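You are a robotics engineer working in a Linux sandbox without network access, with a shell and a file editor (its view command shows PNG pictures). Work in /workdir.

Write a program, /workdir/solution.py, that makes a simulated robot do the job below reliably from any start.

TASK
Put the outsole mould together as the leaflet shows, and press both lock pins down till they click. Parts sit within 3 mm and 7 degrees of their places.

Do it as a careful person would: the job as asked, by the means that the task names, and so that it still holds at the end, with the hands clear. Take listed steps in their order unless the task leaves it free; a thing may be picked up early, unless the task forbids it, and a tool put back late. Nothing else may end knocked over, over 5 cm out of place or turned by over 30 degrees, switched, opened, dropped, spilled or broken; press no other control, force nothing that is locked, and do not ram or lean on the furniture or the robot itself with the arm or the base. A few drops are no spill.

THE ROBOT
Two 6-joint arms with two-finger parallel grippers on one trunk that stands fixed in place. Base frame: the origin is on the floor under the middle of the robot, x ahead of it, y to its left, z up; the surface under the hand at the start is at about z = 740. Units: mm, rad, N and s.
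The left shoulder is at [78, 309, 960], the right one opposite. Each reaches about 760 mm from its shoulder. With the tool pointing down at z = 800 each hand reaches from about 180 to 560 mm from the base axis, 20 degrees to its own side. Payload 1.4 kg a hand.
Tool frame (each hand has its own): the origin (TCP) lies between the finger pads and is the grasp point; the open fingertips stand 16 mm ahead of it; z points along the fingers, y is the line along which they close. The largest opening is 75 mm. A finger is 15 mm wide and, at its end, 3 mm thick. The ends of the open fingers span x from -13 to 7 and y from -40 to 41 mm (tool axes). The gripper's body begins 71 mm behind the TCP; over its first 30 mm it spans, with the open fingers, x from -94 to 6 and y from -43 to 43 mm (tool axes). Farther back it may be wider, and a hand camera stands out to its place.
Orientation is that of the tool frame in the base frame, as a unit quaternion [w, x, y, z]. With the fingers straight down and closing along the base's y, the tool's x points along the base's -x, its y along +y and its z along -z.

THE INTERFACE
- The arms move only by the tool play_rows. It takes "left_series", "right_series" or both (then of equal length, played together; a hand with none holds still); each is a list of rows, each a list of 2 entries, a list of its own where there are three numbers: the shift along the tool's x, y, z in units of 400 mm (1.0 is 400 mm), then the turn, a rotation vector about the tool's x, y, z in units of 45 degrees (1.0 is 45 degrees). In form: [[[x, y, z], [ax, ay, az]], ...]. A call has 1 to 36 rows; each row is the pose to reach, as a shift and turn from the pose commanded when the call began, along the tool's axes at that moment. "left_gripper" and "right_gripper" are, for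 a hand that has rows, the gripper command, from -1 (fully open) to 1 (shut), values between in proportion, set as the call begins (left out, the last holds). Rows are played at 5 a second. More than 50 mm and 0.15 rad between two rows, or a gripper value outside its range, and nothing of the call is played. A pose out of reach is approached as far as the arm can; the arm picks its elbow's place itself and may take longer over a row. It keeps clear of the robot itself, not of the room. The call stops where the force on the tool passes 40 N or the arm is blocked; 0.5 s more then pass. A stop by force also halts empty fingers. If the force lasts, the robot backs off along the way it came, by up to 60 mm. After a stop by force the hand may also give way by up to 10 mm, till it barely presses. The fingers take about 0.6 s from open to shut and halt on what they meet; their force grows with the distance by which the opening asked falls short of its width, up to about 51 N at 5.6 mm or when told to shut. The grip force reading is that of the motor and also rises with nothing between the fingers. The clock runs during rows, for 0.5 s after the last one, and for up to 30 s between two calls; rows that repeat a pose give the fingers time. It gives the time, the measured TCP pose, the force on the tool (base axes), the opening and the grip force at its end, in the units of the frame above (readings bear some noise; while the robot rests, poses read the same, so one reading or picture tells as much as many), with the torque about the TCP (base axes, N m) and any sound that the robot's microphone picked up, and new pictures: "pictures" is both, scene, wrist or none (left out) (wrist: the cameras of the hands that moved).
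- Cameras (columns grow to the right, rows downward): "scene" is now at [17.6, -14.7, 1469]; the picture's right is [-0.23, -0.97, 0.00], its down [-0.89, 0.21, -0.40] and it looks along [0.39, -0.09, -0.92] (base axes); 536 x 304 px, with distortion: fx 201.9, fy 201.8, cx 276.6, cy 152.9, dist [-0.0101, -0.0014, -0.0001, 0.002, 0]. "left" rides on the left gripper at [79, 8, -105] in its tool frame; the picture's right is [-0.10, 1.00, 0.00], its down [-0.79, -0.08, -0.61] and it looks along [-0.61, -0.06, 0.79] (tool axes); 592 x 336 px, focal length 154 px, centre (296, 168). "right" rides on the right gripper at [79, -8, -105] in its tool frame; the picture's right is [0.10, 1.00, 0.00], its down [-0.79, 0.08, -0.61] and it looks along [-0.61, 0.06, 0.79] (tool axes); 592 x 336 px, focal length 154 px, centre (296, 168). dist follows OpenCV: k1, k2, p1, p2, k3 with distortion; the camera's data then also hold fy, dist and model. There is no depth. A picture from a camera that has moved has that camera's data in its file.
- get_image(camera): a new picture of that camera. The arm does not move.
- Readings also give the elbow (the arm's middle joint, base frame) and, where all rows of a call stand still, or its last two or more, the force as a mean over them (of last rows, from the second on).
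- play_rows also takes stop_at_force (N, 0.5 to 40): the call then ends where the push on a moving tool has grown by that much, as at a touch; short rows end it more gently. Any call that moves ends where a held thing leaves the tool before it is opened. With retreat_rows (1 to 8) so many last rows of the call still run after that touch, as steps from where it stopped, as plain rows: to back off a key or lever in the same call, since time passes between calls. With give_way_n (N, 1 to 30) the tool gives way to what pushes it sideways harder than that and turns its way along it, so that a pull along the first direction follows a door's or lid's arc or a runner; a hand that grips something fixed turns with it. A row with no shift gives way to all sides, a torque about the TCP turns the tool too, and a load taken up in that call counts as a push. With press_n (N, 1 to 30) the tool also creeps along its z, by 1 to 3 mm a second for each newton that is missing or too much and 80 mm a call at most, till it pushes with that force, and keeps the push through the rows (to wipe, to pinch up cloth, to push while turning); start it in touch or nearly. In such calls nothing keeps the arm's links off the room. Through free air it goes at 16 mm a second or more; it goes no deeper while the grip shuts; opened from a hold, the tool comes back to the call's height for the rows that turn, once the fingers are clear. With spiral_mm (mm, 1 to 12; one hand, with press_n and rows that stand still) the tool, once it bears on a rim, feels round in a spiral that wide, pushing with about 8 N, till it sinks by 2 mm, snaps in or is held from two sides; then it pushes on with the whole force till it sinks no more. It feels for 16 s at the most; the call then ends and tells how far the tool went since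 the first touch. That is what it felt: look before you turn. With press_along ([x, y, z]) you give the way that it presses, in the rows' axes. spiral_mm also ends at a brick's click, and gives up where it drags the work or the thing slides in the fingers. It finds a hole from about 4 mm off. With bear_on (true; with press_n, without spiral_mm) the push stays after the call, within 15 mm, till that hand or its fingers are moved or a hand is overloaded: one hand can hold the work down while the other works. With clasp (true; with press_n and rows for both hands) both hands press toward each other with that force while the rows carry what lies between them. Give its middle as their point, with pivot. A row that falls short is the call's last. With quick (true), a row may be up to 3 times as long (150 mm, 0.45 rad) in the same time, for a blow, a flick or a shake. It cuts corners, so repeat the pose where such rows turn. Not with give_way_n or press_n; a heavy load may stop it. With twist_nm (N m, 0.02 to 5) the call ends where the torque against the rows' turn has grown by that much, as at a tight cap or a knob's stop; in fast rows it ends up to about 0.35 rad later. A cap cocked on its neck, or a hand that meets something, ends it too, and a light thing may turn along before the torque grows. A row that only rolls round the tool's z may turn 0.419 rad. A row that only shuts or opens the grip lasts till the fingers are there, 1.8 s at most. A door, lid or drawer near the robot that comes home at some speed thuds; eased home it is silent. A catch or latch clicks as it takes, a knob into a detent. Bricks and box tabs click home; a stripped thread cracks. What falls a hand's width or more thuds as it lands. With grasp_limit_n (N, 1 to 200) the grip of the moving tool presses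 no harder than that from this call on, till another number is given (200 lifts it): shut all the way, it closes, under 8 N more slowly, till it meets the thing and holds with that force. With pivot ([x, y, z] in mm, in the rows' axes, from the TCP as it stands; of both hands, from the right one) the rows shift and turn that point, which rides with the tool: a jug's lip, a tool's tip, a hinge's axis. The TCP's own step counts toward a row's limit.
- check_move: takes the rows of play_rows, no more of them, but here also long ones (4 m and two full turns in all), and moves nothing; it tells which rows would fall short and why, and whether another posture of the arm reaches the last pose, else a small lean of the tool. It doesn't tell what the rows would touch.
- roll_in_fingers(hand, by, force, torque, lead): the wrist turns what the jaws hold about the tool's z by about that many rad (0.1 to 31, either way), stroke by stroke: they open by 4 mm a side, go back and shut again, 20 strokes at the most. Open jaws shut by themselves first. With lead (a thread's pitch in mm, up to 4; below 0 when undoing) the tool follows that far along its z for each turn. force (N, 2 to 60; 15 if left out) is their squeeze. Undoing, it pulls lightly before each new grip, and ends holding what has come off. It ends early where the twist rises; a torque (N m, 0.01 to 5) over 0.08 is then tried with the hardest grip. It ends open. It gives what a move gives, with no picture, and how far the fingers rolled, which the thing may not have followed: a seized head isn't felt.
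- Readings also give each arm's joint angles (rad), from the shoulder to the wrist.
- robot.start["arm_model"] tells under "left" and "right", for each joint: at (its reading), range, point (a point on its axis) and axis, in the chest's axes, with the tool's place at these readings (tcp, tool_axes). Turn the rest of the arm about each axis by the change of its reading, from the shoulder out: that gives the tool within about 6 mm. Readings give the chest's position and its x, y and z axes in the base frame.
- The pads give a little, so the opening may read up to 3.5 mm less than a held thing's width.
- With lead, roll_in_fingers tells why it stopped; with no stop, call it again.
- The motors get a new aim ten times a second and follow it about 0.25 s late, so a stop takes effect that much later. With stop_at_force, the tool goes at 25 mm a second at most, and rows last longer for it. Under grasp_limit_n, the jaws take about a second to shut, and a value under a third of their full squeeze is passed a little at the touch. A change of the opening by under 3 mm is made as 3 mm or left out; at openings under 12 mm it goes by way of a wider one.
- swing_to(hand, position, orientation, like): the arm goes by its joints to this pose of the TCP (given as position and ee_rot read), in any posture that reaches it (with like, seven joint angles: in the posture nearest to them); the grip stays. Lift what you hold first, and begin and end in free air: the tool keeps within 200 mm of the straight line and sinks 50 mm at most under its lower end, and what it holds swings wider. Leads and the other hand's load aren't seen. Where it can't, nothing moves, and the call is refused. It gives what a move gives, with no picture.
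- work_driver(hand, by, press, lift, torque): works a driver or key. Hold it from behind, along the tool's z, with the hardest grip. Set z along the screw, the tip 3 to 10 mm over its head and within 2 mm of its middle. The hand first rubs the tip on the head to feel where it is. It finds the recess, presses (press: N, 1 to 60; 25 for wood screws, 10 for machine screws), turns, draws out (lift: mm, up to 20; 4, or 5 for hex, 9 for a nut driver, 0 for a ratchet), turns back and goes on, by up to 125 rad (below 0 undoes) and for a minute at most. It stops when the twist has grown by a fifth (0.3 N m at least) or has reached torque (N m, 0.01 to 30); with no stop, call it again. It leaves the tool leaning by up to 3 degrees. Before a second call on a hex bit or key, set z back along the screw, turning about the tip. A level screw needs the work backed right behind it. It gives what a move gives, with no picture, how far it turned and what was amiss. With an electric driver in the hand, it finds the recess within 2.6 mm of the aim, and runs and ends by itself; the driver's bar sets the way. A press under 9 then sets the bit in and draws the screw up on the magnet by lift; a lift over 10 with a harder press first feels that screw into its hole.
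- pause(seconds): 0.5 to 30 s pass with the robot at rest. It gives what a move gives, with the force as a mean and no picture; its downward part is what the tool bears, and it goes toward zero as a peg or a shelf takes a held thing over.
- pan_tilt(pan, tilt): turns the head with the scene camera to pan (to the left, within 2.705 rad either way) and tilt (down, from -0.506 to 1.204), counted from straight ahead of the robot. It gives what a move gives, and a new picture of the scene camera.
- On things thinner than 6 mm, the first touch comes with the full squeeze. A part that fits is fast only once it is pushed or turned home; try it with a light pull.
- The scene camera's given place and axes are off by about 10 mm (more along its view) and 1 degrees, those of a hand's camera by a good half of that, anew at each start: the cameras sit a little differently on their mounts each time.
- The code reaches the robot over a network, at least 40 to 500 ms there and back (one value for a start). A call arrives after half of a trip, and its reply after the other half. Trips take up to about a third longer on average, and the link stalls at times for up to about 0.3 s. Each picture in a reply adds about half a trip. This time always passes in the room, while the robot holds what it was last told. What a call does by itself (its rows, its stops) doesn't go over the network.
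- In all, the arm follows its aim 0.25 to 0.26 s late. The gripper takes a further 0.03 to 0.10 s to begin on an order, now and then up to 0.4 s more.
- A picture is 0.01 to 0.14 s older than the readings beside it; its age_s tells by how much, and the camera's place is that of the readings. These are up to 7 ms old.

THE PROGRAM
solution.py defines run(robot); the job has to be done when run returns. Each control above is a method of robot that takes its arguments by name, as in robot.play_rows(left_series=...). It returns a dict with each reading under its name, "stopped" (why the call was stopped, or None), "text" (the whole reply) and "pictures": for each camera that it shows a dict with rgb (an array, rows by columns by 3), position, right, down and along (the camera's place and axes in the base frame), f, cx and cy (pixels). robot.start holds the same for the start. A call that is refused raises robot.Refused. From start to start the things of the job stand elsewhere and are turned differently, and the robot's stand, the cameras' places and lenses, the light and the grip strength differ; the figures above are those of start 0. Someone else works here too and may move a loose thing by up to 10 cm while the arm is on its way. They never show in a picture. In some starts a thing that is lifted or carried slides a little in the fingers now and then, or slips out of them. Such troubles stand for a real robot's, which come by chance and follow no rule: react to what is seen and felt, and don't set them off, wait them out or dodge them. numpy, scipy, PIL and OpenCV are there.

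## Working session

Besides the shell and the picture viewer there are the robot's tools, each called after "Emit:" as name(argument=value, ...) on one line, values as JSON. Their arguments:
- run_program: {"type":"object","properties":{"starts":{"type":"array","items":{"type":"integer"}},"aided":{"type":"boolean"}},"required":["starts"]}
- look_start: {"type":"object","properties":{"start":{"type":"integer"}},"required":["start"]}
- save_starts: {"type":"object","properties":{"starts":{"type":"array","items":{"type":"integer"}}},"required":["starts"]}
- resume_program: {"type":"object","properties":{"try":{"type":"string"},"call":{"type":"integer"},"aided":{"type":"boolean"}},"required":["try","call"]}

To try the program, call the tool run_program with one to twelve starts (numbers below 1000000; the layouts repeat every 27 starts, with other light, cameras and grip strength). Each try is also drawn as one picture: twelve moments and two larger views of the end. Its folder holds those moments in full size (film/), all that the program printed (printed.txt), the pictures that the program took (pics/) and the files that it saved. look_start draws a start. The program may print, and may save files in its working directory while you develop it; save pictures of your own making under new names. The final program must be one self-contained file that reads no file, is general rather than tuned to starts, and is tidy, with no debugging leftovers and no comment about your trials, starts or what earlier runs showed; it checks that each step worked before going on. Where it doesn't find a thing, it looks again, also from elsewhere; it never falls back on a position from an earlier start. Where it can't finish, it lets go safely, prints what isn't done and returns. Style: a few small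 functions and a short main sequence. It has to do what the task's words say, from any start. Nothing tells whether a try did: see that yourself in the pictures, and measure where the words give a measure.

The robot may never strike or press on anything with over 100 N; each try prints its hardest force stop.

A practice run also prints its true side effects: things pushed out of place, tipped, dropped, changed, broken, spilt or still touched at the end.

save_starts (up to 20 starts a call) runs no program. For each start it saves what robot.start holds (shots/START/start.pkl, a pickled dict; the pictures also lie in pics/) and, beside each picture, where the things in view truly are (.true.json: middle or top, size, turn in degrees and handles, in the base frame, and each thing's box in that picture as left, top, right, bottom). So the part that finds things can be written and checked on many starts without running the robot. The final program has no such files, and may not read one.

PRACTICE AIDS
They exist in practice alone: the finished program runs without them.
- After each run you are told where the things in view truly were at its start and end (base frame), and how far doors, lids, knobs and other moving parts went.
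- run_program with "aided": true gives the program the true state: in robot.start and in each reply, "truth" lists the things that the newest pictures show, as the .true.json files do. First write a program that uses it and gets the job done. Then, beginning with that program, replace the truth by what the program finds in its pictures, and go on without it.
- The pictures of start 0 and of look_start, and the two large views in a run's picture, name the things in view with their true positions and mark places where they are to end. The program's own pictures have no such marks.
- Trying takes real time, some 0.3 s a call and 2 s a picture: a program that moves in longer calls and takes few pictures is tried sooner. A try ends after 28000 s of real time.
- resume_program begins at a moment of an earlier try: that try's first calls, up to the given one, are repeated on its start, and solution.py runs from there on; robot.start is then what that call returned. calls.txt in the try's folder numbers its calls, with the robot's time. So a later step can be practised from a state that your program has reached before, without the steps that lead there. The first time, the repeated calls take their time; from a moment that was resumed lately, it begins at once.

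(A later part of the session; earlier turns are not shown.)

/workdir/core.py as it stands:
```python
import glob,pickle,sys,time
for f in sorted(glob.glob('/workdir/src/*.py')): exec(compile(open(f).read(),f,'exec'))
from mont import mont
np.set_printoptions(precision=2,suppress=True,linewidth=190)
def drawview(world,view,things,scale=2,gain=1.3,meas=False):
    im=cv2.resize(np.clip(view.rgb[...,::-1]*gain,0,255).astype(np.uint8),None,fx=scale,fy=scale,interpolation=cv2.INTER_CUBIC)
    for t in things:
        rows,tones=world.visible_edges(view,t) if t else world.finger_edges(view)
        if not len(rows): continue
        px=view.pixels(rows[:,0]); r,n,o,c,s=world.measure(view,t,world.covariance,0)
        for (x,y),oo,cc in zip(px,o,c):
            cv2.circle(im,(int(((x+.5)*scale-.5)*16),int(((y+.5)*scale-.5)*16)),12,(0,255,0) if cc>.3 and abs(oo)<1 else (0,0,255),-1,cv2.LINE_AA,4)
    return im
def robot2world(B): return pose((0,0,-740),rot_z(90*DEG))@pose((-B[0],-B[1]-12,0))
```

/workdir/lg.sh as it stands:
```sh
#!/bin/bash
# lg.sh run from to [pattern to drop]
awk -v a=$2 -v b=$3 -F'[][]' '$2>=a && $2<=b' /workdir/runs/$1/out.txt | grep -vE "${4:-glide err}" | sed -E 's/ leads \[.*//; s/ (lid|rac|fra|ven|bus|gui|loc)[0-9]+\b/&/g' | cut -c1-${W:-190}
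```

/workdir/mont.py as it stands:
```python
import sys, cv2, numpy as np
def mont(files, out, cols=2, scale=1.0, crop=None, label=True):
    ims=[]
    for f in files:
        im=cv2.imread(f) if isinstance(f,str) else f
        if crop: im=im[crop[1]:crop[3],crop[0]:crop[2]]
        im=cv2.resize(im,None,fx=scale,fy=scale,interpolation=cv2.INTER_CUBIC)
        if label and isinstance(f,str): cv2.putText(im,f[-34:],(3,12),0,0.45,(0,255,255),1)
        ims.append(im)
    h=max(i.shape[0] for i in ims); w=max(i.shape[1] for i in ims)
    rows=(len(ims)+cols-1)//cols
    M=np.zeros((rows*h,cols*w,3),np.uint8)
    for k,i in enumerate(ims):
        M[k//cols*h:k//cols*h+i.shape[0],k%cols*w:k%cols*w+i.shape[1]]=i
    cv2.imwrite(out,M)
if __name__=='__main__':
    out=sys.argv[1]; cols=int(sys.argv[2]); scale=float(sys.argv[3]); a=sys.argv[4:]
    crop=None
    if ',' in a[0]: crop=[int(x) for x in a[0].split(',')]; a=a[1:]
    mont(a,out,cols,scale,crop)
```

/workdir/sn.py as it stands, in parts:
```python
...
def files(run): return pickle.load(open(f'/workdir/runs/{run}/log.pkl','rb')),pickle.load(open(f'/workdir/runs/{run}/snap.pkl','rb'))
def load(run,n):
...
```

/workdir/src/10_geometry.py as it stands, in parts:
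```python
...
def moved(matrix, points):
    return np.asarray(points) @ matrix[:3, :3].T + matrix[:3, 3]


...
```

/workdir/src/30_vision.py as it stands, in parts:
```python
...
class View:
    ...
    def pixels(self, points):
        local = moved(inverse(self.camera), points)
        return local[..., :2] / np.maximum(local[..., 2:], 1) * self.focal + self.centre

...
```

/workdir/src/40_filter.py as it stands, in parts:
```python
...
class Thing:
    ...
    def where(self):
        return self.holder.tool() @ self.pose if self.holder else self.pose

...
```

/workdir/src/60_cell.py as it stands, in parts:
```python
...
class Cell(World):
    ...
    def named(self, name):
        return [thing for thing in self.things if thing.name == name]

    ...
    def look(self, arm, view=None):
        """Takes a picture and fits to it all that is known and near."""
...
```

```bash
cd /workdir && python3 an.py 074_start14 074_start15 074_start17 2>&1 | fold -w 250; python3 mont.py v/a.png 2 1.0 runs/074_start10/o0087.jpg runs/074_start10/o0089.jpg runs/074_start10/o0092.jpg runs/074_start10/o0094.jpg
```

```text
## 074_start14

51:0 stamp rc7w11p40/40 ok | 85:1 arch lc6w37p35/35 ok | 119:2 heel rc13w43p0/0>T lc8w43p30/30 ok | 187:3 toe rc7w32p35/35 STOP@203 <204 the right arm fell short: stopped in row 5 (right ha> rc9w32p45/45 <213 the toe is not where it was> rc12w32p45/4
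5 ok | 262:4 ball rc11w58p45/45 x@305 x@324 ok | 355:5 filler lc13w24p35/35 ok | 415:6 guide pin lc5w10p40/40 ok | 451:7 guide pin lc4w10p35/35 ok | 486:8 frame rc10w7p40/40 STOP@502 <503 the right arm fell short: stopped in row 6 (right ha> lc11w7p3
0/30 ok | 550:9 lid lc8w36p30/30 ok | 597:10 bush lc5w24p30/30 G(-94,0,40)t1  | 640:11 vent lc5w13p35/35 V(58,-1,61)t2y-135 G(94,-1,40)t1  | 677:12 vent lc5w13p25/25 G(-94,-1,40)t1 V(-67,-2,61)t0y-164  | 716:13 lock pin lc19w20p50/50>T slid@734 rc8w2
0p-35/56 slid@756 slid@766 V(58,-1,60)t0y-134 G(94,-0,40)t0 L(119,-1,42)t2  | 800:14 lock pin lc16w7p0/0>T lc12w20p-25/66 G(-94,-1,40)t1 V(-67,-2,60)t0y-164 L(-119,-1,44)t1  | 891:mend UNSEATED@900 | 900:11 vent UNSEATED@946 | 946:12 vent lc25w13p36/
45>T lc20w13p-8/-5>T lc15w13p-24/66 G(-94,0,40)t1 V(-66,-1,60)t0y-174 L(-119,-2,36)t4  (snap) pressed@1083 True  G(94,-0,40)t0 L(119,-0,16)t0  (snap) pressed@1101 True  G(-94,0,40)t1 V(-66,0,60)t0y-174 L(-119,0,16)t1  | 1101:mend UNSEATED@1110 | 1110
:11 vent <1241 the vent is not to be found>
## 074_start15

39:0 stamp rc4w11p30/30 ok | 73:1 arch rc11w37p40/40 slid@94 slid@106 ok | 112:2 heel rc23w43p50/50>T lc11w44p40/40 <155 the heel is not between the fingers> lc14w43p40/40 ok | 195:3 toe rc6w32p20/20 slid@222 ok | 231:4 ball rc14w34p30/30>T rc8w58p30
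/30 ok | 301:5 filler rc6w24p35/35 ok | 338:6 guide pin lc9w10p55/55 ok | 375:7 guide pin lc5w10p35/35 slid@391 ok | 409:8 frame rc15w59p-5/-5>T rc7w7p30/30 ok | 474:9 lid lc8w12p10/10>T rc5w36p30/30 ok | 549:10 bush lc6w24p35/35 G(-93,0,40)t1  | 604
:11 vent lc8w13p45/45 V(59,-1,60)t2y-135 G(95,-0,40)t1  | 653:12 vent lc6w13p35/35 G(-93,0,40)t0 V(-66,-1,60)t1y-151  | 725:13 lock pin lc16w7p15/15>T rc9w20p-35/56 V(59,-1,60)t0y-134 G(94,-0,40)t0 L(119,-0,43)t0  | 795:14 lock pin lc15w7p0/0>T rc11w
20p-35/56 slid@836 slid@840 G(-94,0,40)t0 V(-66,-1,60)t0y-150 L(-119,0,43)t1  | 890:mend (snap) pressed@918 True  V(58,-1,60)t0y-134 G(94,-0,40)t0 L(119,-0,16)t1  (snap) pressed@941 True  G(-94,0,40)t0 V(-66,-1,60)t0y-151 L(-119,0,16)t0  | 941:mend
## 074_start17

61:0 stamp rc4w11p20/20 ok | 96:1 arch rc5w37p20/20 ok | 131:2 heel rc8w43p25/25 ok | 172:3 toe rc5w32p25/25 ok | 207:4 ball rc6w59p15/15 x@242 x@263 ok | 288:5 filler rc4w24p25/25 ok | 327:6 guide pin lc6w10p40/40 slid@341 ok | 359:7 guide pin lc3w1
0p20/20 ok | 391:8 frame rc13w7p-20/-20 ok | 433:9 lid lc7w36p35/35 ok | 483:10 bush lc4w24p25/25 G(-94,0,40)t0  | 521:11 vent lc6w13p35/35 V(57,-2,61)t1y-135 G(94,-1,40)t2  | 572:12 vent lc5w13p25/25 G(-94,0,40)t0 V(-67,-1,61)t1y-121  | 642:13 lock 
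pin lc16w20p-20/-20>T slid@695 lc8w20p-30/56 STOP@717 <718 the left arm fell short: stopped in row 1 (left hand> lc8w20p-35/56 slid@738 slid@742 slid@757 V(58,-0,60)t0y-135 G(94,-0,40)t0 L(120,-0,42)t2  | 791:14 lock pin DRAG@794 lc23w20p50/50>T rc8w
20p-35/56 slid@848 slid@852 slid@856 G(-94,0,40)t1 V(-66,-1,60)t0y-120 L(-119,-1,43)t1  | 900:mend (snap) pressed@926 True  V(58,-1,60)t0y-135 G(94,-0,40)t1 L(119,-0,16)t1  (snap) pressed@945 True  G(-94,0,40)t1 V(-65,-1,60)t0y-120 L(-119,0,16)t2  | 
945:mend
```

View /workdir/v/a.png

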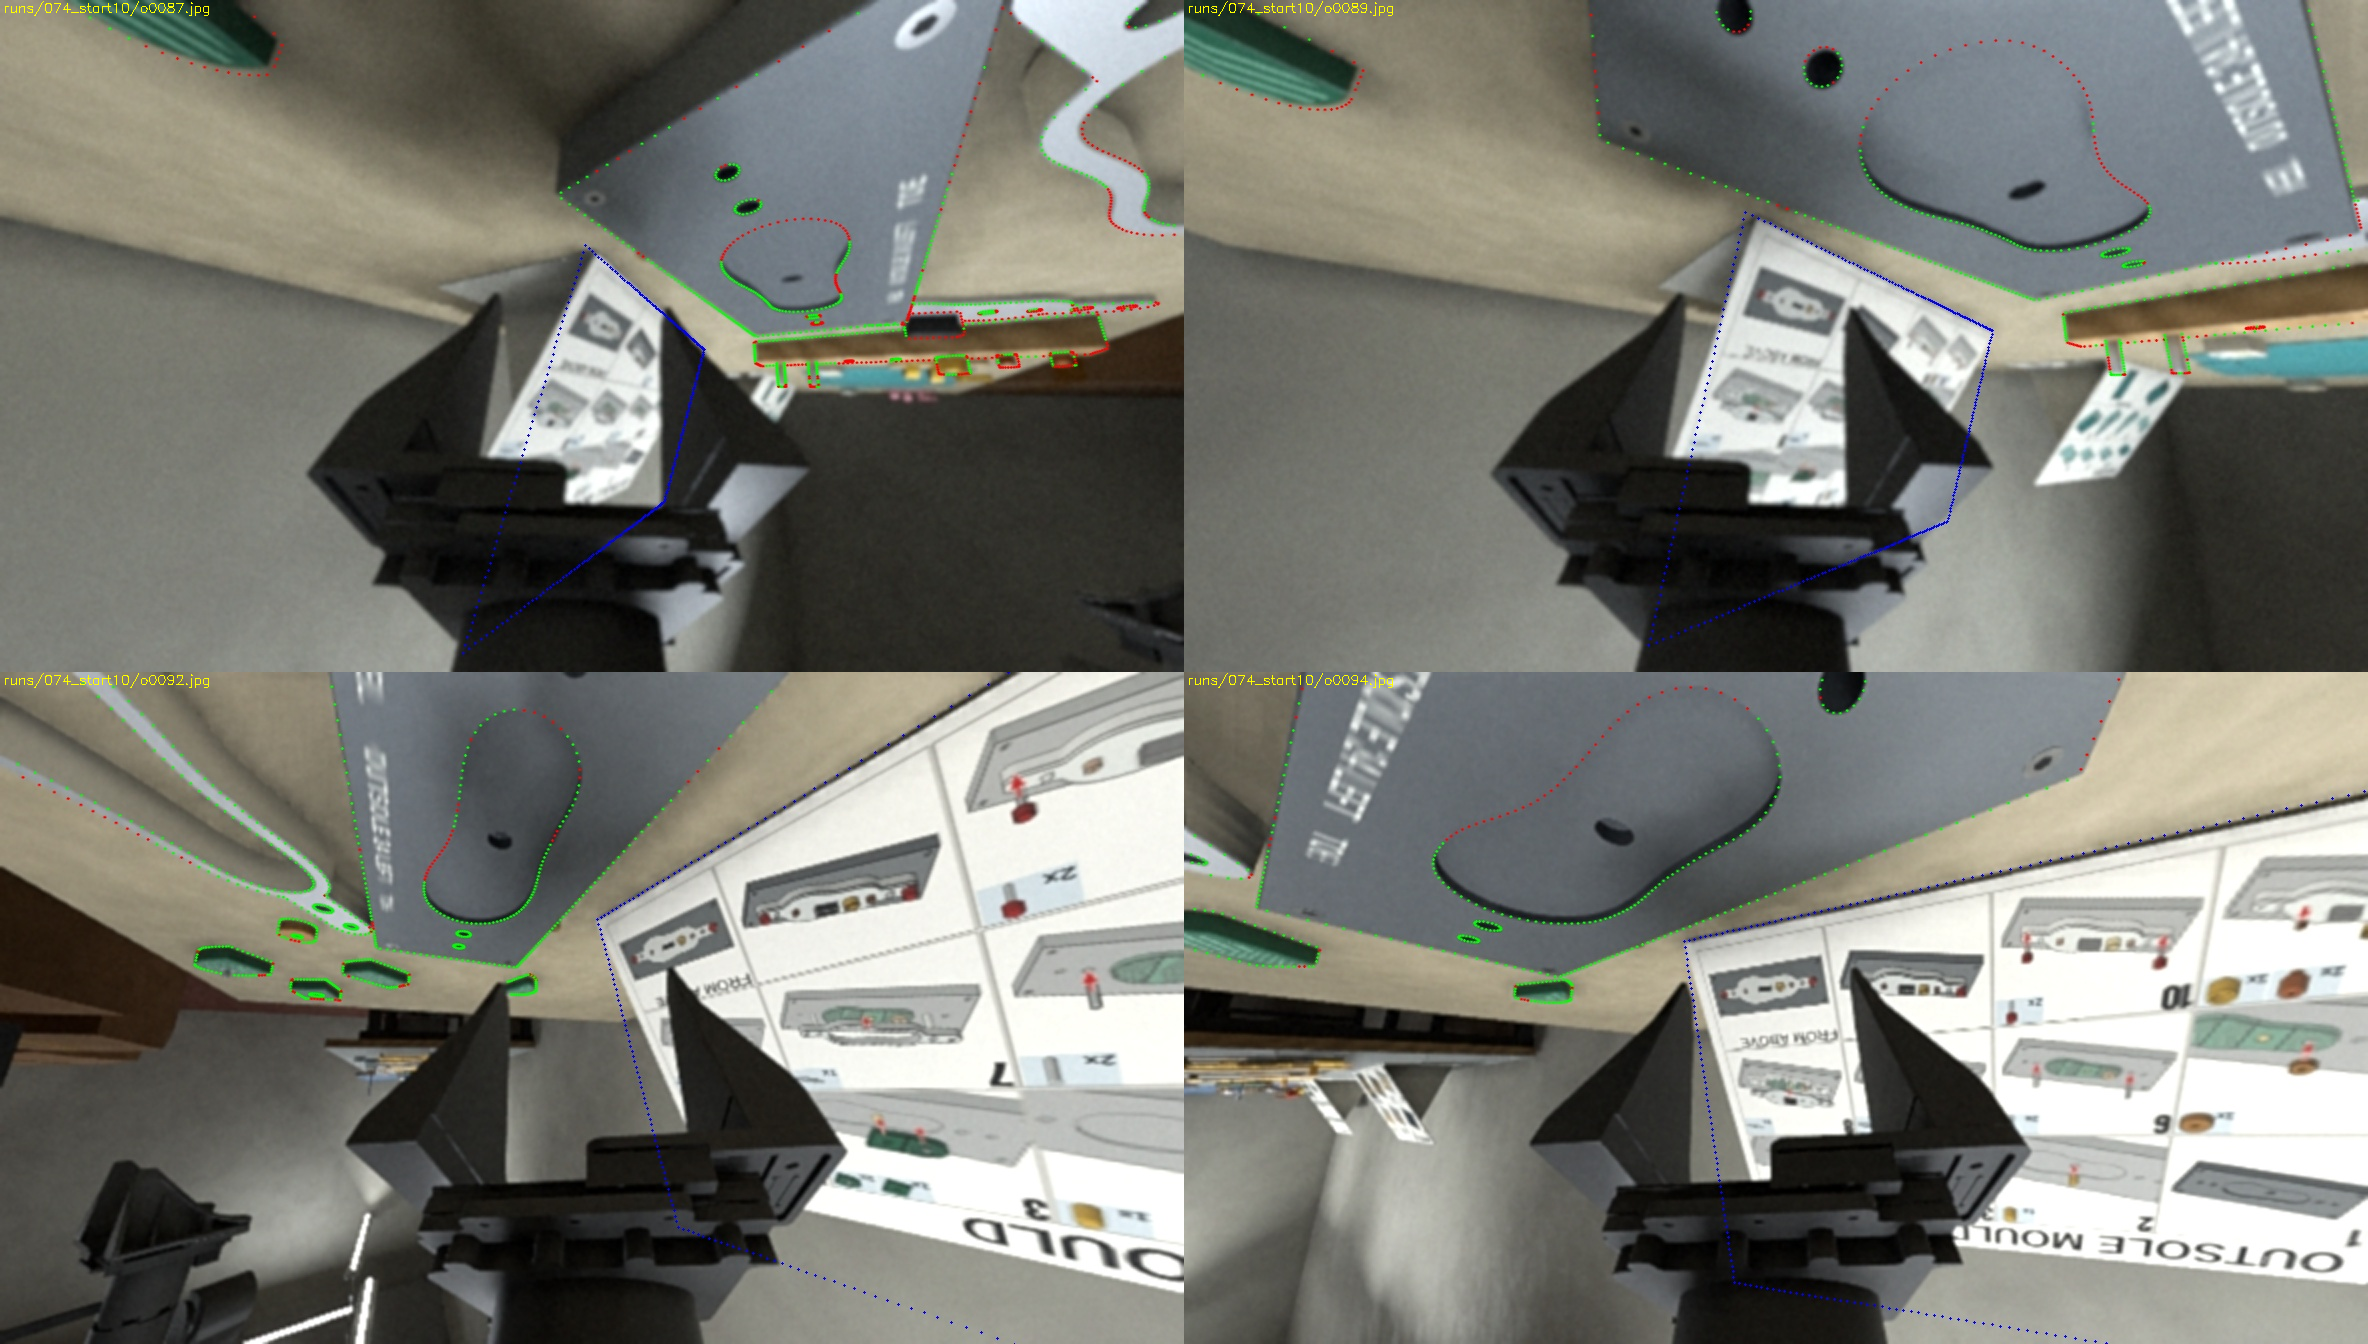

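```bash
cd /workdir && cat lq.sh; ./lq.sh 074_start17 190 288 | cut -c1-330
```

```text
#!/bin/bash
W=${W:-230} /workdir/lg.sh "$@" | sed -E 's/ (bas|lid|rac|fra|ven|bus|gui|loc|sta|arc|toe|bal|fil|hee)[0-9]+\b//g; s/ inn \[[^]]*\]//' | cut -c1-${V:-170}
[192] look r [54. -3. 68.] q3 0.1 | toe [53.2 8. 43.5] up [0. -3.4] yaw 0.1 err [-1.2 0.8 -0.6]
[194] look r [54. -2. 58.] q3 0.1 | toe [53.4 8.7 32.8] up [-0.2 -3.3] yaw 0.2 err [-1. 1.5 -0.3]
[195]  urge lag [1.7 2.4 -3. ] [0.2 0.6 -0.8] F [-2. 7.2 -0.6] toe [56.1 -0.6 24.7] up [0.5 -3.8] yaw -0.8 err [-2.2 0.2 -0.3] 
[196]  urge lag [1.2 -0.2 -0.4] [-0.1 -0.3 0. ] F [-0.7 0.6 4.1] toe [55.8 -0.2 22.6] up [-0.3 0.1] yaw 0.0 err [-2.6 -0.1 -0.4] 
[198] look r [58. -9. 48.] q3 0.1 | toe [57.2 0.8 22.8] up [-0.1 -0.2] yaw -0.2 err [-1.2 0.9 -0.2]
[198] == sunk True [2.7 0.8 -0.2] true err [-1.2 0.9 -0.2] yaw 1 tilt 1
[199]  creep 1 [-0. -0. -0.] toe [57.2 0.8 22.8] up [-0.1 -0.1] yaw -0.2 err [-1.2 0.9 -0.2] 
[200]  urge lag [-3.1 0.9 0.3] [0.4 0.7 0.2] F [-4.3 1.7 -1.1] toe [60.7 1.9 23.2] up [0.5 -0.5] yaw 0.0 err [1.4 2. 0.1] 
[202]  grip 39.6 moved [0. 0. 0.] w 39.6 T [60.6 -8. 48.1]
[205] look r [60. -9. 76.] q3 0.0 | 
[207] look r [31. 6. 74.] q3 -0.4 | 
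[207] == seated True toe [58.9 0.6 21.9] yaw 0.8 up [0.5 -0.9] true err [-0.4 0.7 -1.1] yaw 1 tilt 0
[207] ===== done toe [58.5 0. 23. ] yaw 0.0 up [0. 0.] true err [-0.9 0.2 -0. ] yaw 1 tilt 0
[207] ===== 4 ball t 466.3
[209] look r [335. 21. 65.] q3 -0.3 | 
[209]  recognise [331. -2. 0.] ball@-85:0.81 toe@95:0.46 ball@95:0.44 -> ball [331.4 -3. 0. ] yaw -85.0 up [0. 0.] true err [-0.1 -0. 0. ] yaw -87 tilt 0
[209] == plan ball [331.2 -3. 0. ] yaw -86.8 up [0. 0.] true err [-0.4 0. 0. ] yaw -87 tilt 0 | r c5.5 w59 p15/15 y88/175 o71 tilt0.00 -> ball [25. 0. 23.] 0.5s
[211] look r [331. -14. 58.] q3 0.0 | 
[213] look r [332. -12. 43.] q3 0.1 | 
[215] look r [332. -12. 24.] q3 0.1 | 
[218]  grip 0 moved [0. 0. 0.] w 57.5 T [331.6 -12.3 24.1]
[219] look r [332. -12. 24.] q3 0.1 | ball [331.3 -3.2 -0. ] up [0.1 0.1] yaw -86.7 err [-0.2 -0.2 -0. ]
[221] look r [332. -13. 52.] q3 0.1 | ball [331.4 -3.7 28.2] up [0.1 0.2] yaw -86.6 err [-0.1 0.3 0.2]
[221] == feel ball [-0. -1.] 4 0 goal [24.7 0. 23. ]
[223] look r [33. 7. 95.] q3 -0.9 | ball [29.1 7.2 69.4] up [-11.8 0.2] yaw 0.0 err [-0.6 0. -0.8]
[226] look r [33. 7. 80.] q3 -0.8 | ball [29.1 7.5 54.1] up [-12. 0.1] yaw 0.2 err [-0.6 -0.7 -0. ]
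[230] look r [33. 7. 71.] q3 -0.8 | ball [29. 7.5 45.4] up [-12.1 0. ] yaw 0.1 err [-0.8 -0.7 -0.8]
[237]  creep 7 [-0. -1.2 0.6] ball [30. 5.6 35.8] up [-12.1 0.4] yaw 0.2 err [-0.8 -0.5 -0.4] -0.8,0.6,44 -1.6,0.2,44 0.5,-1.8,38 -2.1,2.6,40 0.1,-1.0,38 -0.0,-1.2,37
[238]  urge lag [-10.6 1.3 3.1] [0.5 1.7 0.7] F [-3.5 6.2 -0.9] ball [12.4 9.4 36.3] up [1.7 -0.5] yaw 0.7 err [-0.7 0.1 -0.7] 
[239]  urge lag [-6.4 1.2 6.8] [-0. 2.1 -0.2] F [-0.7 3.8 4.1] ball [17.4 -1.9 34.9] up [2.1 -3.5] yaw -0.2 err [-1.7 -1.6 -2.1] 
[240]  urge lag [-7.4 -4.4 10. ] [-0.4 1.1 0.7] F [-0.3 -0.9 6.2] ball [16.9 -4.7 33.1] up [1.1 0.4] yaw 0.7 err [-0.3 -0.9 -2.9] 
[242] look r [27. -4. 59.] q3 -0.4 | ball [16.6 -3.9 35.7] up [1.4 0.3] yaw 0.5 err [-0.5 -0.1 -0.3]
[242] == sunk False [-8.1 -3.9 12.7] true err [-0.5 -0.1 -0.3] yaw 0 tilt 4
[243] == feel ball [0. 1.] 4 0 goal [24.7 0. 23. ]
[244] == watch [(array([-81., -121., 119.]), 58, 282, 56, 60)]
[247] look l [-81. -122. 120.] q3 1.0 | ball [33.8 -6.9 53.6] up [-11.7 0.3] yaw -0.4 err [-0.9 -0.1 -0.5]
[248] look r [38. -7. 79.] q3 -0.7 | ball [34. -6.9 53.5] up [-12.4 0.4] yaw -0.4 err [-0.8 -0.1 -0.7]
[252] look r [33. -9. 67.] q3 -0.6 | ball [29.3 -8.4 41.8] up [-11.9 0. ] yaw -0.0 err [-0.5 -0.6 -0.3]
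[257]  creep 5 [1.1 -1.7 -0.3] ball [30.9 -10.5 35.3] up [-12.2 0.6] yaw 0.1 err [1.1 -0.6 -0.9] 1.2,-2.3,37 -1.6,2.4,37 1.9,-2.7,34 1.1,-1.7,36
[258]  urge lag [-11.9 -0.3 2.2] [0.4 1.7 0.8] F [-1.2 0.8 -0.3] ball [11.1 -8.2 35.5] up [1.7 -0.4] yaw 0.8 err [-1. -0.5 -1.5] 
[259]  urge lag [-11.1 9.2 6.3] [2.4 2.3 0.6] F [3.7 -8.7 3.3] ball [12.6 13.2 34.5] up [2.3 1.2] yaw 0.6 err [-0.4 -0.9 -1.5] 
[260]  urge lag [-10.1 17.1 11.9] [3.6 2.8 -0.1] F [-2.8 7.5 7. ] ball [13.5 18.7 35.5] up [2.8 -3.6] yaw -0.1 err [0.5 -2. -2.5] 
[262] look l [-82. -123. 119.] q3 1.0 | ball [12.1 19.5 37.1] up [5.6 -4.1] yaw -0.0 err [0.5 -1.3 -1. ]
[263] look r [22. 18. 61.] q3 -0.4 | ball [11.6 20.2 38.5] up [5.1 -4.2] yaw 0.2 err [-0.1 -0.6 0.4]
[263] == sunk False [-13.1 20.2 15.5] true err [-0.1 -0.6 0.4] yaw -1 tilt 8
[264] == feel ball [-0. -1.] 4 0 goal [24.7 0. 23. ]
[264] == watch [(array([-82., -123., 119.]), 70, 299, 57, 60)]
[267] look l [-81. -123. 119.] q3 1.0 | ball [17.7 6.9 51.3] up [11.9 -0.2] yaw 0.2 err [-1.1 -0.4 1.1]
[268] look r [32. 6. 72.] q3 -0.4 | ball [18.7 6.6 50.5] up [11.6 0. ] yaw 0.2 err [-0.2 -0.6 0.3]
[270] look r [33. 6. 65.] q3 -0.4 | ball [19.6 6.7 43.7] up [11.7 0.1] yaw 0.1 err [-0.3 -0.6 0.6]
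[274]  creep 4 [-0.5 -0.1 -0.5] ball [19.6 7.9 36. ] up [12. 0.1] yaw 0.0 err [-0.3 -0.3 -0.1] 1.1,-0.9,41 0.2,-0.9,38 -0.5,-0.1,36
[275]  urge lag [3. 1.6 0.3] [0.2 -0.2 -0.4] F [3. -7.4 -0.6] ball [28.8 9.7 33.2] up [-0.2 -0.2] yaw -0.4 err [2.4 0.4 0.2] 
[276]  urge lag [-2.3 1. -2.6] [0.3 0.6 0.2] F [1.1 3.6 1.3] ball [22.2 -1.9 25.3] up [0.6 -3.9] yaw 0.2 err [-1. -1.6 0.3] 
[277]  urge lag [-2.5 -0.4 0.4] [0. 0.2 0.3] F [-1.1 0.4 4.8] ball [22.1 -0.5 23.4] up [0.2 -0. ] yaw 0.3 err [-1.1 0.3 0.4] 
[279] look l [-82. -124. 118.] q3 1.0 | ball [22.7 -0.8 23.4] up [0.1 0. ] yaw 0.2 err [-0.6 -1.1 0.4]
[280] look r [32. -1. 47.] q3 -0.5 | ball [23.3 -0.7 23. ] up [-0.1 0.1] yaw 0.2 err [0. -1. -0.]
[280] == sunk True [-1.4 -0.7 -0. ] true err [0. -1. -0.] yaw -1 tilt 1
[281]  grip 65.5 moved [-0.2 -0.6 0.7] w 65.5 T [31.6 -1.5 47.5]
[284] look l [-82. -124. 118.] q3 1.0 | 
[285] look r [32. -3. 76.] q3 -0.5 | 
[288] look r [22. 24. 84.] q3 -0.2 | 
[288] == seated True ball [23.4 -0.3 22.3] yaw -0.7 up [0.5 -0.2] true err [0.2 -0.6 -0.7] yaw -1 tilt 0
[288] ===== done ball [24.7 0. 23. ] yaw 0.0 up [0. 0.] true err [1.4 -0.2 -0. ] yaw -1 tilt 0
[288] ===== 5 filler t 601.9
```

```bash
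cd /workdir && python3 tl.py 074_start17 190 285 "toe|ball|arch" | awk '{k=$0; sub(/^[^)]*\)/,"",k); if (k!=p) print; p=k}' | cut -c1-170
```

```text
190 play_ r 3 F(-1,3,0)   arc(-9,1,30)y-2t0 bal(331,-3,7)y-87t0 toe(54,6,51)y1t4
193 play_ r 3 F(-0,0,1)   arc(-9,1,30)y-2t0 bal(331,-3,7)y-87t0 toe(54,6,40)y1t4
195 play_ r 17 F(-2,7,-1)   arc(-9,1,30)y-2t0 bal(331,-3,7)y-87t0 toe(58,-2,32)y0t5
196 play_ r 9 F(-1,1,4)   arc(-9,1,30)y-2t0 bal(331,-3,7)y-87t0 toe(58,-1,30)y1t1
200 play_ r 9 F(-4,2,-1)   arc(-9,1,30)y-2t0 bal(331,-3,7)y-87t0 toe(59,-1,30)y1t2
202 play_ r 5 F(-1,1,0)   arc(-9,1,30)y-2t0 bal(331,-3,7)y-87t0 toe(59,-1,30)y1t0
220 play_ r 5 F(-0,-0,-3)   arc(-9,1,30)y-2t0 bal(331,-4,35)y-87t0 toe(59,-1,30)y1t0
222 play_ r 23 F(3,-6,-1)   arc(-9,1,30)y-2t0 bal(28,7,77)y-1t11 toe(59,-1,30)y1t0
224 play_ r 3 F(-0,-0,-1)   arc(-9,1,30)y-2t0 bal(27,8,61)y0t11 toe(59,-1,30)y1t0
225 swing r 0 F(3,-5,-1)   arc(-9,1,30)y-2t0 bal(28,8,61)y0t11 toe(59,-1,30)y1t0
227 play_ r 3 F(-1,0,-1)   arc(-9,1,30)y-2t0 bal(28,7,48)y-1t11 toe(59,-1,30)y1t0
228 play_ r 2 F(3,-6,-1)   arc(-9,1,30)y-2t0 bal(28,7,50)y-1t11 toe(59,-1,30)y1t0
229 play_ r 2 F(1,-3,-1)   arc(-9,1,30)y-2t0 bal(28,8,53)y-1t11 toe(59,-1,30)y1t0
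231 play_ r 2 F(-4,6,-1)   arc(-9,1,30)y-2t0 bal(27,9,51)y-1t11 toe(59,-1,30)y1t0
233 play_ r 2 F(-0,-1,-1)   arc(-9,1,30)y-2t0 bal(29,6,46)y-1t11 toe(59,-1,30)y1t0
234 play_ r 2 F(4,-8,-1)   arc(-9,1,30)y-2t0 bal(26,11,48)y-1t11 toe(59,-1,30)y1t0
235 play_ r 2 F(-7,10,-2)   arc(-9,1,30)y-2t0 bal(29,7,44)y-1t11 toe(59,-1,30)y1t0
237 swing r 0 F(-0,-1,0)   arc(-9,1,30)y-2t0 bal(29,6,43)y-1t11 toe(59,-1,30)y1t0
238 play_ r 11 F(-4,6,-1)   arc(-12,2,30)y-1t0 bal(13,9,44)y0t3 toe(59,-1,30)y1t0
239 play_ r 19 F(-1,4,4)   arc(-12,1,30)y-1t1 bal(19,-1,44)y-1t6 toe(59,-1,30)y1t0
240 play_ r 9 F(-0,-1,6)   arc(-12,2,30)y-1t1 bal(17,-4,43)y0t4 toe(59,-1,30)y1t0
241 swing r 0 F(4,-9,0)   arc(-12,2,30)y-1t0 bal(17,-3,43)y0t4 toe(59,-1,30)y1t0
242 play_ r 1 F(-1,3,0)   arc(-12,2,30)y-1t0 bal(17,-4,43)y0t4 toe(59,-1,30)y1t0
243 play_ r 2 F(-1,2,-2)   arc(-12,2,30)y-1t0 bal(18,-5,46)y0t4 toe(59,-1,30)y1t0
244 play_ l 30 F(-1,1,2)   arc(-12,2,30)y-1t0 bal(18,-4,47)y0t4 toe(59,-1,30)y1t0
245 play_ r 5 F(2,-3,-0)   arc(-12,2,30)y-1t0 bal(33,-7,61)y-1t9 toe(59,-1,30)y1t0
249 play_ r 3 F(-1,1,0)   arc(-12,2,30)y-1t0 bal(29,-7,51)y-1t9 toe(59,-1,30)y1t0
250 play_ r 2 F(2,-2,-0)   arc(-12,2,30)y-1t0 bal(28,-8,49)y-1t9 toe(59,-1,30)y1t0
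253 play_ r 2 F(6,-9,0)   arc(-12,2,30)y-1t0 bal(29,-10,45)y0t9 toe(59,-1,30)y1t0
254 play_ r 2 F(-0,2,-0)   arc(-12,2,30)y-1t0 bal(26,-5,44)y-1t9 toe(59,-1,30)y1t0
255 play_ r 2 F(2,-3,-1)   arc(-12,2,30)y-1t0 bal(29,-10,42)y-1t9 toe(59,-1,30)y1t0
256 play_ r 2 F(3,-5,-1)   arc(-12,2,30)y-1t0 bal(28,-10,43)y-1t9 toe(59,-1,30)y1t0
258 play_ r 11 F(-1,1,-0)   arc(-12,2,30)y-1t0 bal(12,-8,44)y0t5 toe(59,-1,30)y1t0
259 play_ r 19 F(4,-9,3)   arc(-12,2,30)y0t1 bal(13,14,43)y0t6 toe(59,-1,30)y1t0
260 play_ r 9 F(-3,8,7)   arc(-11,2,32)y0t8 bal(13,20,45)y-1t8 toe(59,-1,30)y1t0
261 swing r 0 F(2,-2,0)   arc(-11,2,30)y0t0 bal(12,20,45)y-1t8 toe(59,-1,30)y1t0
264 play_ r 2 F(2,-4,-2)   arc(-11,2,30)y0t0 bal(13,20,49)y-1t8 toe(59,-1,30)y1t0
265 play_ r 4 F(-2,6,-2)   arc(-11,2,30)y0t0 bal(19,9,60)y-1t13 toe(59,-1,30)y1t0
266 swing r 0 F(-1,4,-0)   arc(-11,2,30)y0t0 bal(20,7,57)y-1t13 toe(59,-1,30)y1t0
269 play_ r 2 F(-1,3,0)   arc(-11,2,30)y0t0 bal(21,8,52)y-1t13 toe(59,-1,30)y1t0
270 play_ r 1 F(-1,1,1)   arc(-11,2,30)y0t0 bal(21,7,50)y-1t13 toe(59,-1,30)y1t0
271 play_ r 2 F(0,-3,1)   arc(-11,2,30)y0t0 bal(23,7,47)y-1t13 toe(59,-1,30)y1t0
272 play_ r 2 F(2,-4,-0)   arc(-11,2,30)y0t0 bal(22,7,44)y-1t13 toe(59,-1,30)y1t0
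273 play_ r 2 F(-1,3,0)   arc(-11,2,30)y0t0 bal(21,8,43)y-1t13 toe(59,-1,30)y1t0
275 play_ r 11 F(3,-7,-1)   arc(-11,2,30)y0t0 bal(26,9,40)y-1t1 toe(59,-1,30)y-1t0
276 play_ r 19 F(1,4,1)   arc(-12,1,30)y-1t0 bal(23,-1,32)y-1t4 toe(59,-1,30)y-1t0
277 play_ r 9 F(-1,0,5)   arc(-12,1,30)y-1t0 bal(23,-1,30)y-1t1 toe(59,-1,30)y-1t0
278 swing r 0 F(2,-6,1)   arc(-12,1,30)y-1t0 bal(23,0,30)y-1t1 toe(59,-1,30)y-1t0
281 play_ r 5 F(-0,0,1)   arc(-12,1,30)y-1t0 bal(23,0,30)y-1t0 toe(59,-1,30)y-1t0
```

```bash
cd /workdir && ./lq.sh 074_start14 280 355 'look' | cut -c1-250; ./lq.sh 074_start15 268 301 'look'| cut -c1-250; ls runs/074_start17/pics | sed -n '60,70p'
```

```text
[281]  glide err [0.6 -1.2 -1.4] [-0.1 -0. -0. ] F [1.1 -0.9 -3. ] ball [247.6 -19.8 29. ] up [0.3 0.1] yaw -75.4 err [0.1 1.1 -0. ]
[282] == feel ball [-0. -1.] 4 0 goal [24.7 0. 23. ]
[285]  glide err [0.7 -0.6 1. ] [0.5 0.2 0.1] F [1.9 -1.1 0.1] ball [30. 7.6 54.5] up [-11.7 -0.5] yaw 0.0 err [-1.8 0.3 0.3]
[288]  glide err [0. 0.3 1.6] [0.1 -0.1 0.1] F [2.5 -6.5 -0.7] ball [29.4 8.4 45.1] up [-12. -0.1] yaw 0.1 err [-1.4 1.1 -0. ]
[300]  creep 11 [0.3 0.1 -0.5] ball [30.3 6.9 35.3] up [-12.2 0.2] yaw 0.1 err [-0.5 0.7 -0.9] 0.1,0.9,41 -0.4,0.3,42 -0.7,1.2,42 2.8,-4.8,35F0.5 0.7,-1.1,34 0.6,-1.6,34 
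[301]  urge lag [-12.4 -2.8 3.8] [0.8 1.3 1.4] F [-3.2 5.1 -0.6] ball [10.7 5.2 37.1] up [1.3 -0.8] yaw 1.4 err [-0.4 -0.1 -0.9] 
[302]  urge lag [-8.4 -1.2 8.3] [0.1 2.2 1.2] F [-2.3 8.7 2.9] ball [15.4 -4.5 36.5] up [2.2 -3.6] yaw 1.2 err [-0.6 -2.2 -1.5] 
[303]  urge lag [-11.8 -6.7 10.8] [-0.6 1.9 1.4] F [-0.2 -0.3 7.1] ball [12.1 -7.3 34.2] up [1.9 0.7] yaw 1.4 err [1.1 0.6 -2.8] 
[305] == sunk False [-14.9 -7.6 13.4] true err [-0.3 0.2 -0.6] yaw 1 tilt 3
[306]  glide err [0.2 -0.3 -2.6] [-0.2 -0.1 -0. ] F [-0.9 2.8 -2.7] ball [9.9 -8. 38.3] up [2.2 0.8] yaw 1.7 err [-1.1 -0.2 1.3]
[306] == feel ball [0. 1.] 4 0 goal [24.7 0. 23. ]
[307] == watch [(array([-31., -124., 108.]), 48, 265, 87, 59)]
[308]  glide err [0.4 0.1 -1.8] [-0.2 0.3 0. ] F [3.4 -7.1 -0.5] ball [29.6 -7.9 51.8] up [-11.6 0.2] yaw 0.0 err [-1.1 -0.2 -0.4]
[312]  glide err [0.9 -0.8 0.9] [-0.2 -0.3 -0. ] F [3.2 -3.3 -0.8] ball [30.4 -8.9 44.3] up [-12.2 0.2] yaw -0.0 err [-1.4 -0.1 1.2]
[313]  glide err [0.8 -0.2 -0.5] [-0.1 -0.2 -0.1] F [2.6 -3.7 0.6] ball [30.2 -8.2 43. ] up [-12.1 0.1] yaw -0.0 err [-1.6 -0.5 0.9]
[318]  creep 4 [-0.3 -0.1 -0.5] ball [29.5 -8. 36.3] up [-11.9 -0.1] yaw 0.1 err [-0.2 0.7 0.2] 0.2,1.4,41 -0.2,0.2,39 -0.3,-0.1,36
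[319]  urge lag [-11.6 -1.3 5.5] [1. 1.4 1.6] F [-3.9 9.5 -2.9] ball [11.5 -9.2 38.7] up [1.4 -0.9] yaw 1.6 err [0.4 0.5 0.7] 
[320]  urge lag [-8.5 6.7 7.1] [2.5 1.5 0.8] F [1.2 -1.2 2.9] ball [15.6 10.6 35.1] up [1.5 1.1] yaw 0.8 err [0.5 0.5 -0.9] 
[321]  urge lag [-5.5 11.7 11.3] [3.1 1.7 0.1] F [1.7 -5.5 4.5] ball [18.5 12.9 34.7] up [1.7 -3. ] yaw 0.2 err [1.5 -0.8 -3.4] 
[324] == sunk False [-8.8 13.7 15. ] true err [-0.9 -0. -0. ] yaw -1 tilt 6
[325]  glide err [0.4 -1. -2.5] [-0.2 -0.2 -0. ] F [-1.2 2.3 -3.8] ball [16.4 12.6 38.4] up [3.7 -3.5] yaw 0.1 err [-1.5 -0.1 0.4]
[325] == feel ball [-0. -1.] 4 0 goal [24.7 0. 23. ]
[325] == watch [(array([-32., -125., 108.]), 59, 287, 89, 59)]
[326]  glide err [-3.9 -0.4 -0.2] [0.5 -0.5 0.2] F [-3. 7.1 -2.2] ball [16.4 7.7 53.2] up [11.5 -0.5] yaw 0.3 err [-0.5 0.4 1. ]
[330]  glide err [-0.6 1.6 1.4] [0.4 0. -0.1] F [1.7 -4. 1. ] ball [19.4 9.8 44.9] up [11.9 -0.4] yaw 0.0 err [0.6 0.5 -0.2]
[331]  glide err [-0. 0.5 -0.5] [0.4 0.2 0. ] F [1.5 -5.4 -0.2] ball [19.9 8.6 43. ] up [12.1 -0.3] yaw 0.1 err [-0.9 -0.7 -0.1]
[340]  creep 8 [-0.1 0.2 -0.3] ball [20.4 8.3 36. ] up [11.9 -0. ] yaw -0.1 err [-1.4 -0.9 0.9] 0.3,-0.9,41 -0.3,-0.0,38 -0.3,0.9,39 -0.7,0.7,39 0.4,-0.9,35F0.5 0.4,-0.6,
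[341]  urge lag [9.2 7.2 4.8] [0.5 -0. -1.2] F [4.1 -6.9 1.1] ball [35. 15.5 37.8] up [-0. -0.5] yaw -1.2 err [-0.3 0.2 -0.2] 
[342]  urge lag [-1.5 1. -2.5] [0.5 0.2 0.3] F [-2.1 9.8 -1. ] ball [23.2 -1.8 25.3] up [0.2 -4.1] yaw 0.3 err [-0.1 -1.6 -0.7] 
[343]  urge lag [-2.9 -0.9 0.8] [0.1 0.1 0.3] F [-1.3 4. 4.2] ball [21.8 -0.9 23.9] up [0.1 -0.1] yaw 0.3 err [-1.5 -0.2 0.9] 
[344]  urge lag [-0.4 -0.3 0.9] [-0.3 0.3 -0.2] F [-0. -0.8 5.7] ball [24.2 -0.4 21.9] up [0.3 0.3] yaw -0.2 err [0.9 -0.6 -1.1] 
[347] == sunk True [-1.6 -0.6 0.1] true err [-0.4 -0.8 0.1] yaw -1 tilt 0
[348]  grip 66.2 moved [-0.2 -0.1 -0. ] w 66.1 T [31.9 -0.8 46.3]
[349]  glide err [-0.6 0.7 2.9] [0.2 0.1 0. ] F [-0.3 1.8 -1.6] T [31.3 -0.1 79.1]
[355] == seated True ball [24.3 -0.8 22.9] yaw -1.1 up [0.2 -1.2] true err [1. -1.2 -0.1] yaw -1 tilt 0
[355] ===== done ball [24.7 0. 23. ] yaw -0.0 up [0. 0.] true err [1.4 -0.2 -0. ] yaw -1 tilt 0
[355] ===== 5 filler t 778.9
[268]  grip 0 moved [0. -0.3 -0.7] w 58.2 T [214.5 -46. 23.9]
[270]  glide err [-0.2 0.8 0.6] [-0.1 -0. 0.1] F [0.3 -0.1 -1.9] ball [208.2 -41.3 30.6] up [0.1 0.1] yaw -30.2 err [-0.2 0.5 0.6]
[271] == feel ball [-0. -1.] 4 0 goal [24.7 0. 23. ]
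[274]  glide err [1.6 -0.9 -2.2] [-0.2 -0. -0. ] F [3.9 -8. 0.1] ball [31. 7. 51.3] up [-11.9 0.2] yaw 0.0 err [0.2 -0.2 -0.8]
[277]  glide err [-0.1 -1.6 2.3] [-0.3 -0. 0.2] F [0.7 -1.6 0.7] ball [29.3 6.3 45.8] up [-11.9 0.2] yaw 0.3 err [-1.5 -0.9 -0.4]
[278]  glide err [1.7 -2.7 -4.5] [-0.8 -0.6 -0.1] F [5.1 -8.5 -0.9] ball [31.3 4.9 39. ] up [-12.5 0.8] yaw 0.1 err [-0.5 -1.2 -1.2]
[279]  glide err [1. -0.8 -3.5] [-0.1 -0.2 -0.1] F [-4.4 8. -1.2] ball [30.5 7.2 40. ] up [-12.1 0.1] yaw -0.1 err [-0.3 -0. 0.9]
[280]  glide err [1.4 -2.5 -2.9] [-0.5 -0.2 -0.1] F [-1.9 4.8 -1.1] ball [30.8 5.3 40.6] up [-12.1 0.5] yaw 0.1 err [0. -0.9 -0.6]
[282]  glide err [-0.5 0.8 -0.1] [0.2 0.1 0.1] F [-3.5 7.5 -0.8] ball [28.8 8.9 43.4] up [-11.8 -0.3] yaw 0.1 err [-1. -0.4 -0.8]
[290]  creep 7 [1. -1.3 0.4] ball [30.6 5.7 35.5] up [-12.1 0.5] yaw 0.1 err [-0.2 -0.5 0.3] -1.2,-0.0,42 -0.6,0.9,42 -0.5,-0.5,39 0.5,-0.8,38 -0.2,0.5,34 1.0,-1.3,37
[291]  urge lag [-3.7 -0.2 0.2] [-0.1 0.4 0.7] F [-1.8 8.8 -0.7] ball [19.8 7.7 33.3] up [0.4 0.1] yaw 0.7 err [-3.5 -1.6 0.3] 
[292]  urge lag [-2.6 0.5 -3.4] [-0. 0.7 0.3] F [-1.4 7.9 0.1] ball [21.8 -2.6 24.4] up [0.7 -3.5] yaw 0.3 err [-2.5 -2.3 -0.6] 
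[293]  urge lag [-1.7 -2. -1.5] [-0.5 0.3 0.3] F [-0.5 -4. 3.6] ball [22.9 -2.3 21.6] up [0.3 0.5] yaw 0.3 err [-1.4 -1.5 -1.4] 
[295] == sunk True [-1.2 -0.5 0.2] true err [0.3 0.3 0.2] yaw -1 tilt 0
[296]  grip 66.2 moved [-0.4 0.3 -0.1] w 66.2 T [30.6 0.1 47.4]
[297]  glide err [0.8 -0. 0.3] [-0. 0. -0.] F [-0.8 -0.3 -1.8] T [31.4 0. 77.7]
[301] == seated True ball [23.7 -0.3 22.5] yaw -0.5 up [0.6 -1. ] true err [-0.6 0.3 -0.5] yaw -1 tilt 0
[301] ===== done ball [24.7 0. 23. ] yaw 0.0 up [0. 0.] true err [0.4 0.8 -0. ] yaw -1 tilt 0
[301] ===== 5 filler t 731.2
082_right.png
084_right.json
084_right.png
088_right.json
088_right.png
090_right.json
090_right.png
092_right.json
092_right.png
096_right.json
096_right.png
```

```bash
cd /workdir && python3 - <<'EOF'
from sn import *
ims=[]
for run,n,name in [('074_start17',247,'arch'),('074_start17',267,'arch'),('074_start17',207,'arch'),('074_start17',230,'arch'),('074_start17',211,'ball'),('074_start17',215,'ball')]:
    c,a,v=load(run,n); c.look(a,v); t=c.named(name)[0]
    px=np.int32(np.round(v.pixels(moved(t.where(),t.middle)))); h=50 if a.name=='right' else 25
    im=np.pad(np.clip((files(run)[0][1][n-1][2]['pictures'][a.name]['rgb'][...,::-1]/255)**.6*255,0,255).astype(np.uint8),((h,h),(h,h),(0,0)))[px[1]:px[1]+2*h,px[0]:px[0]+2*h][::-1,::-1]
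    ims.append(cv2.resize(im,(500,500),interpolation=cv2.INTER_CUBIC))
cv2.imwrite('v/a.png',np.vstack([np.hstack(ims[:3]),np.hstack(ims[3:])]))
EOF
```

```text
(no output)
```

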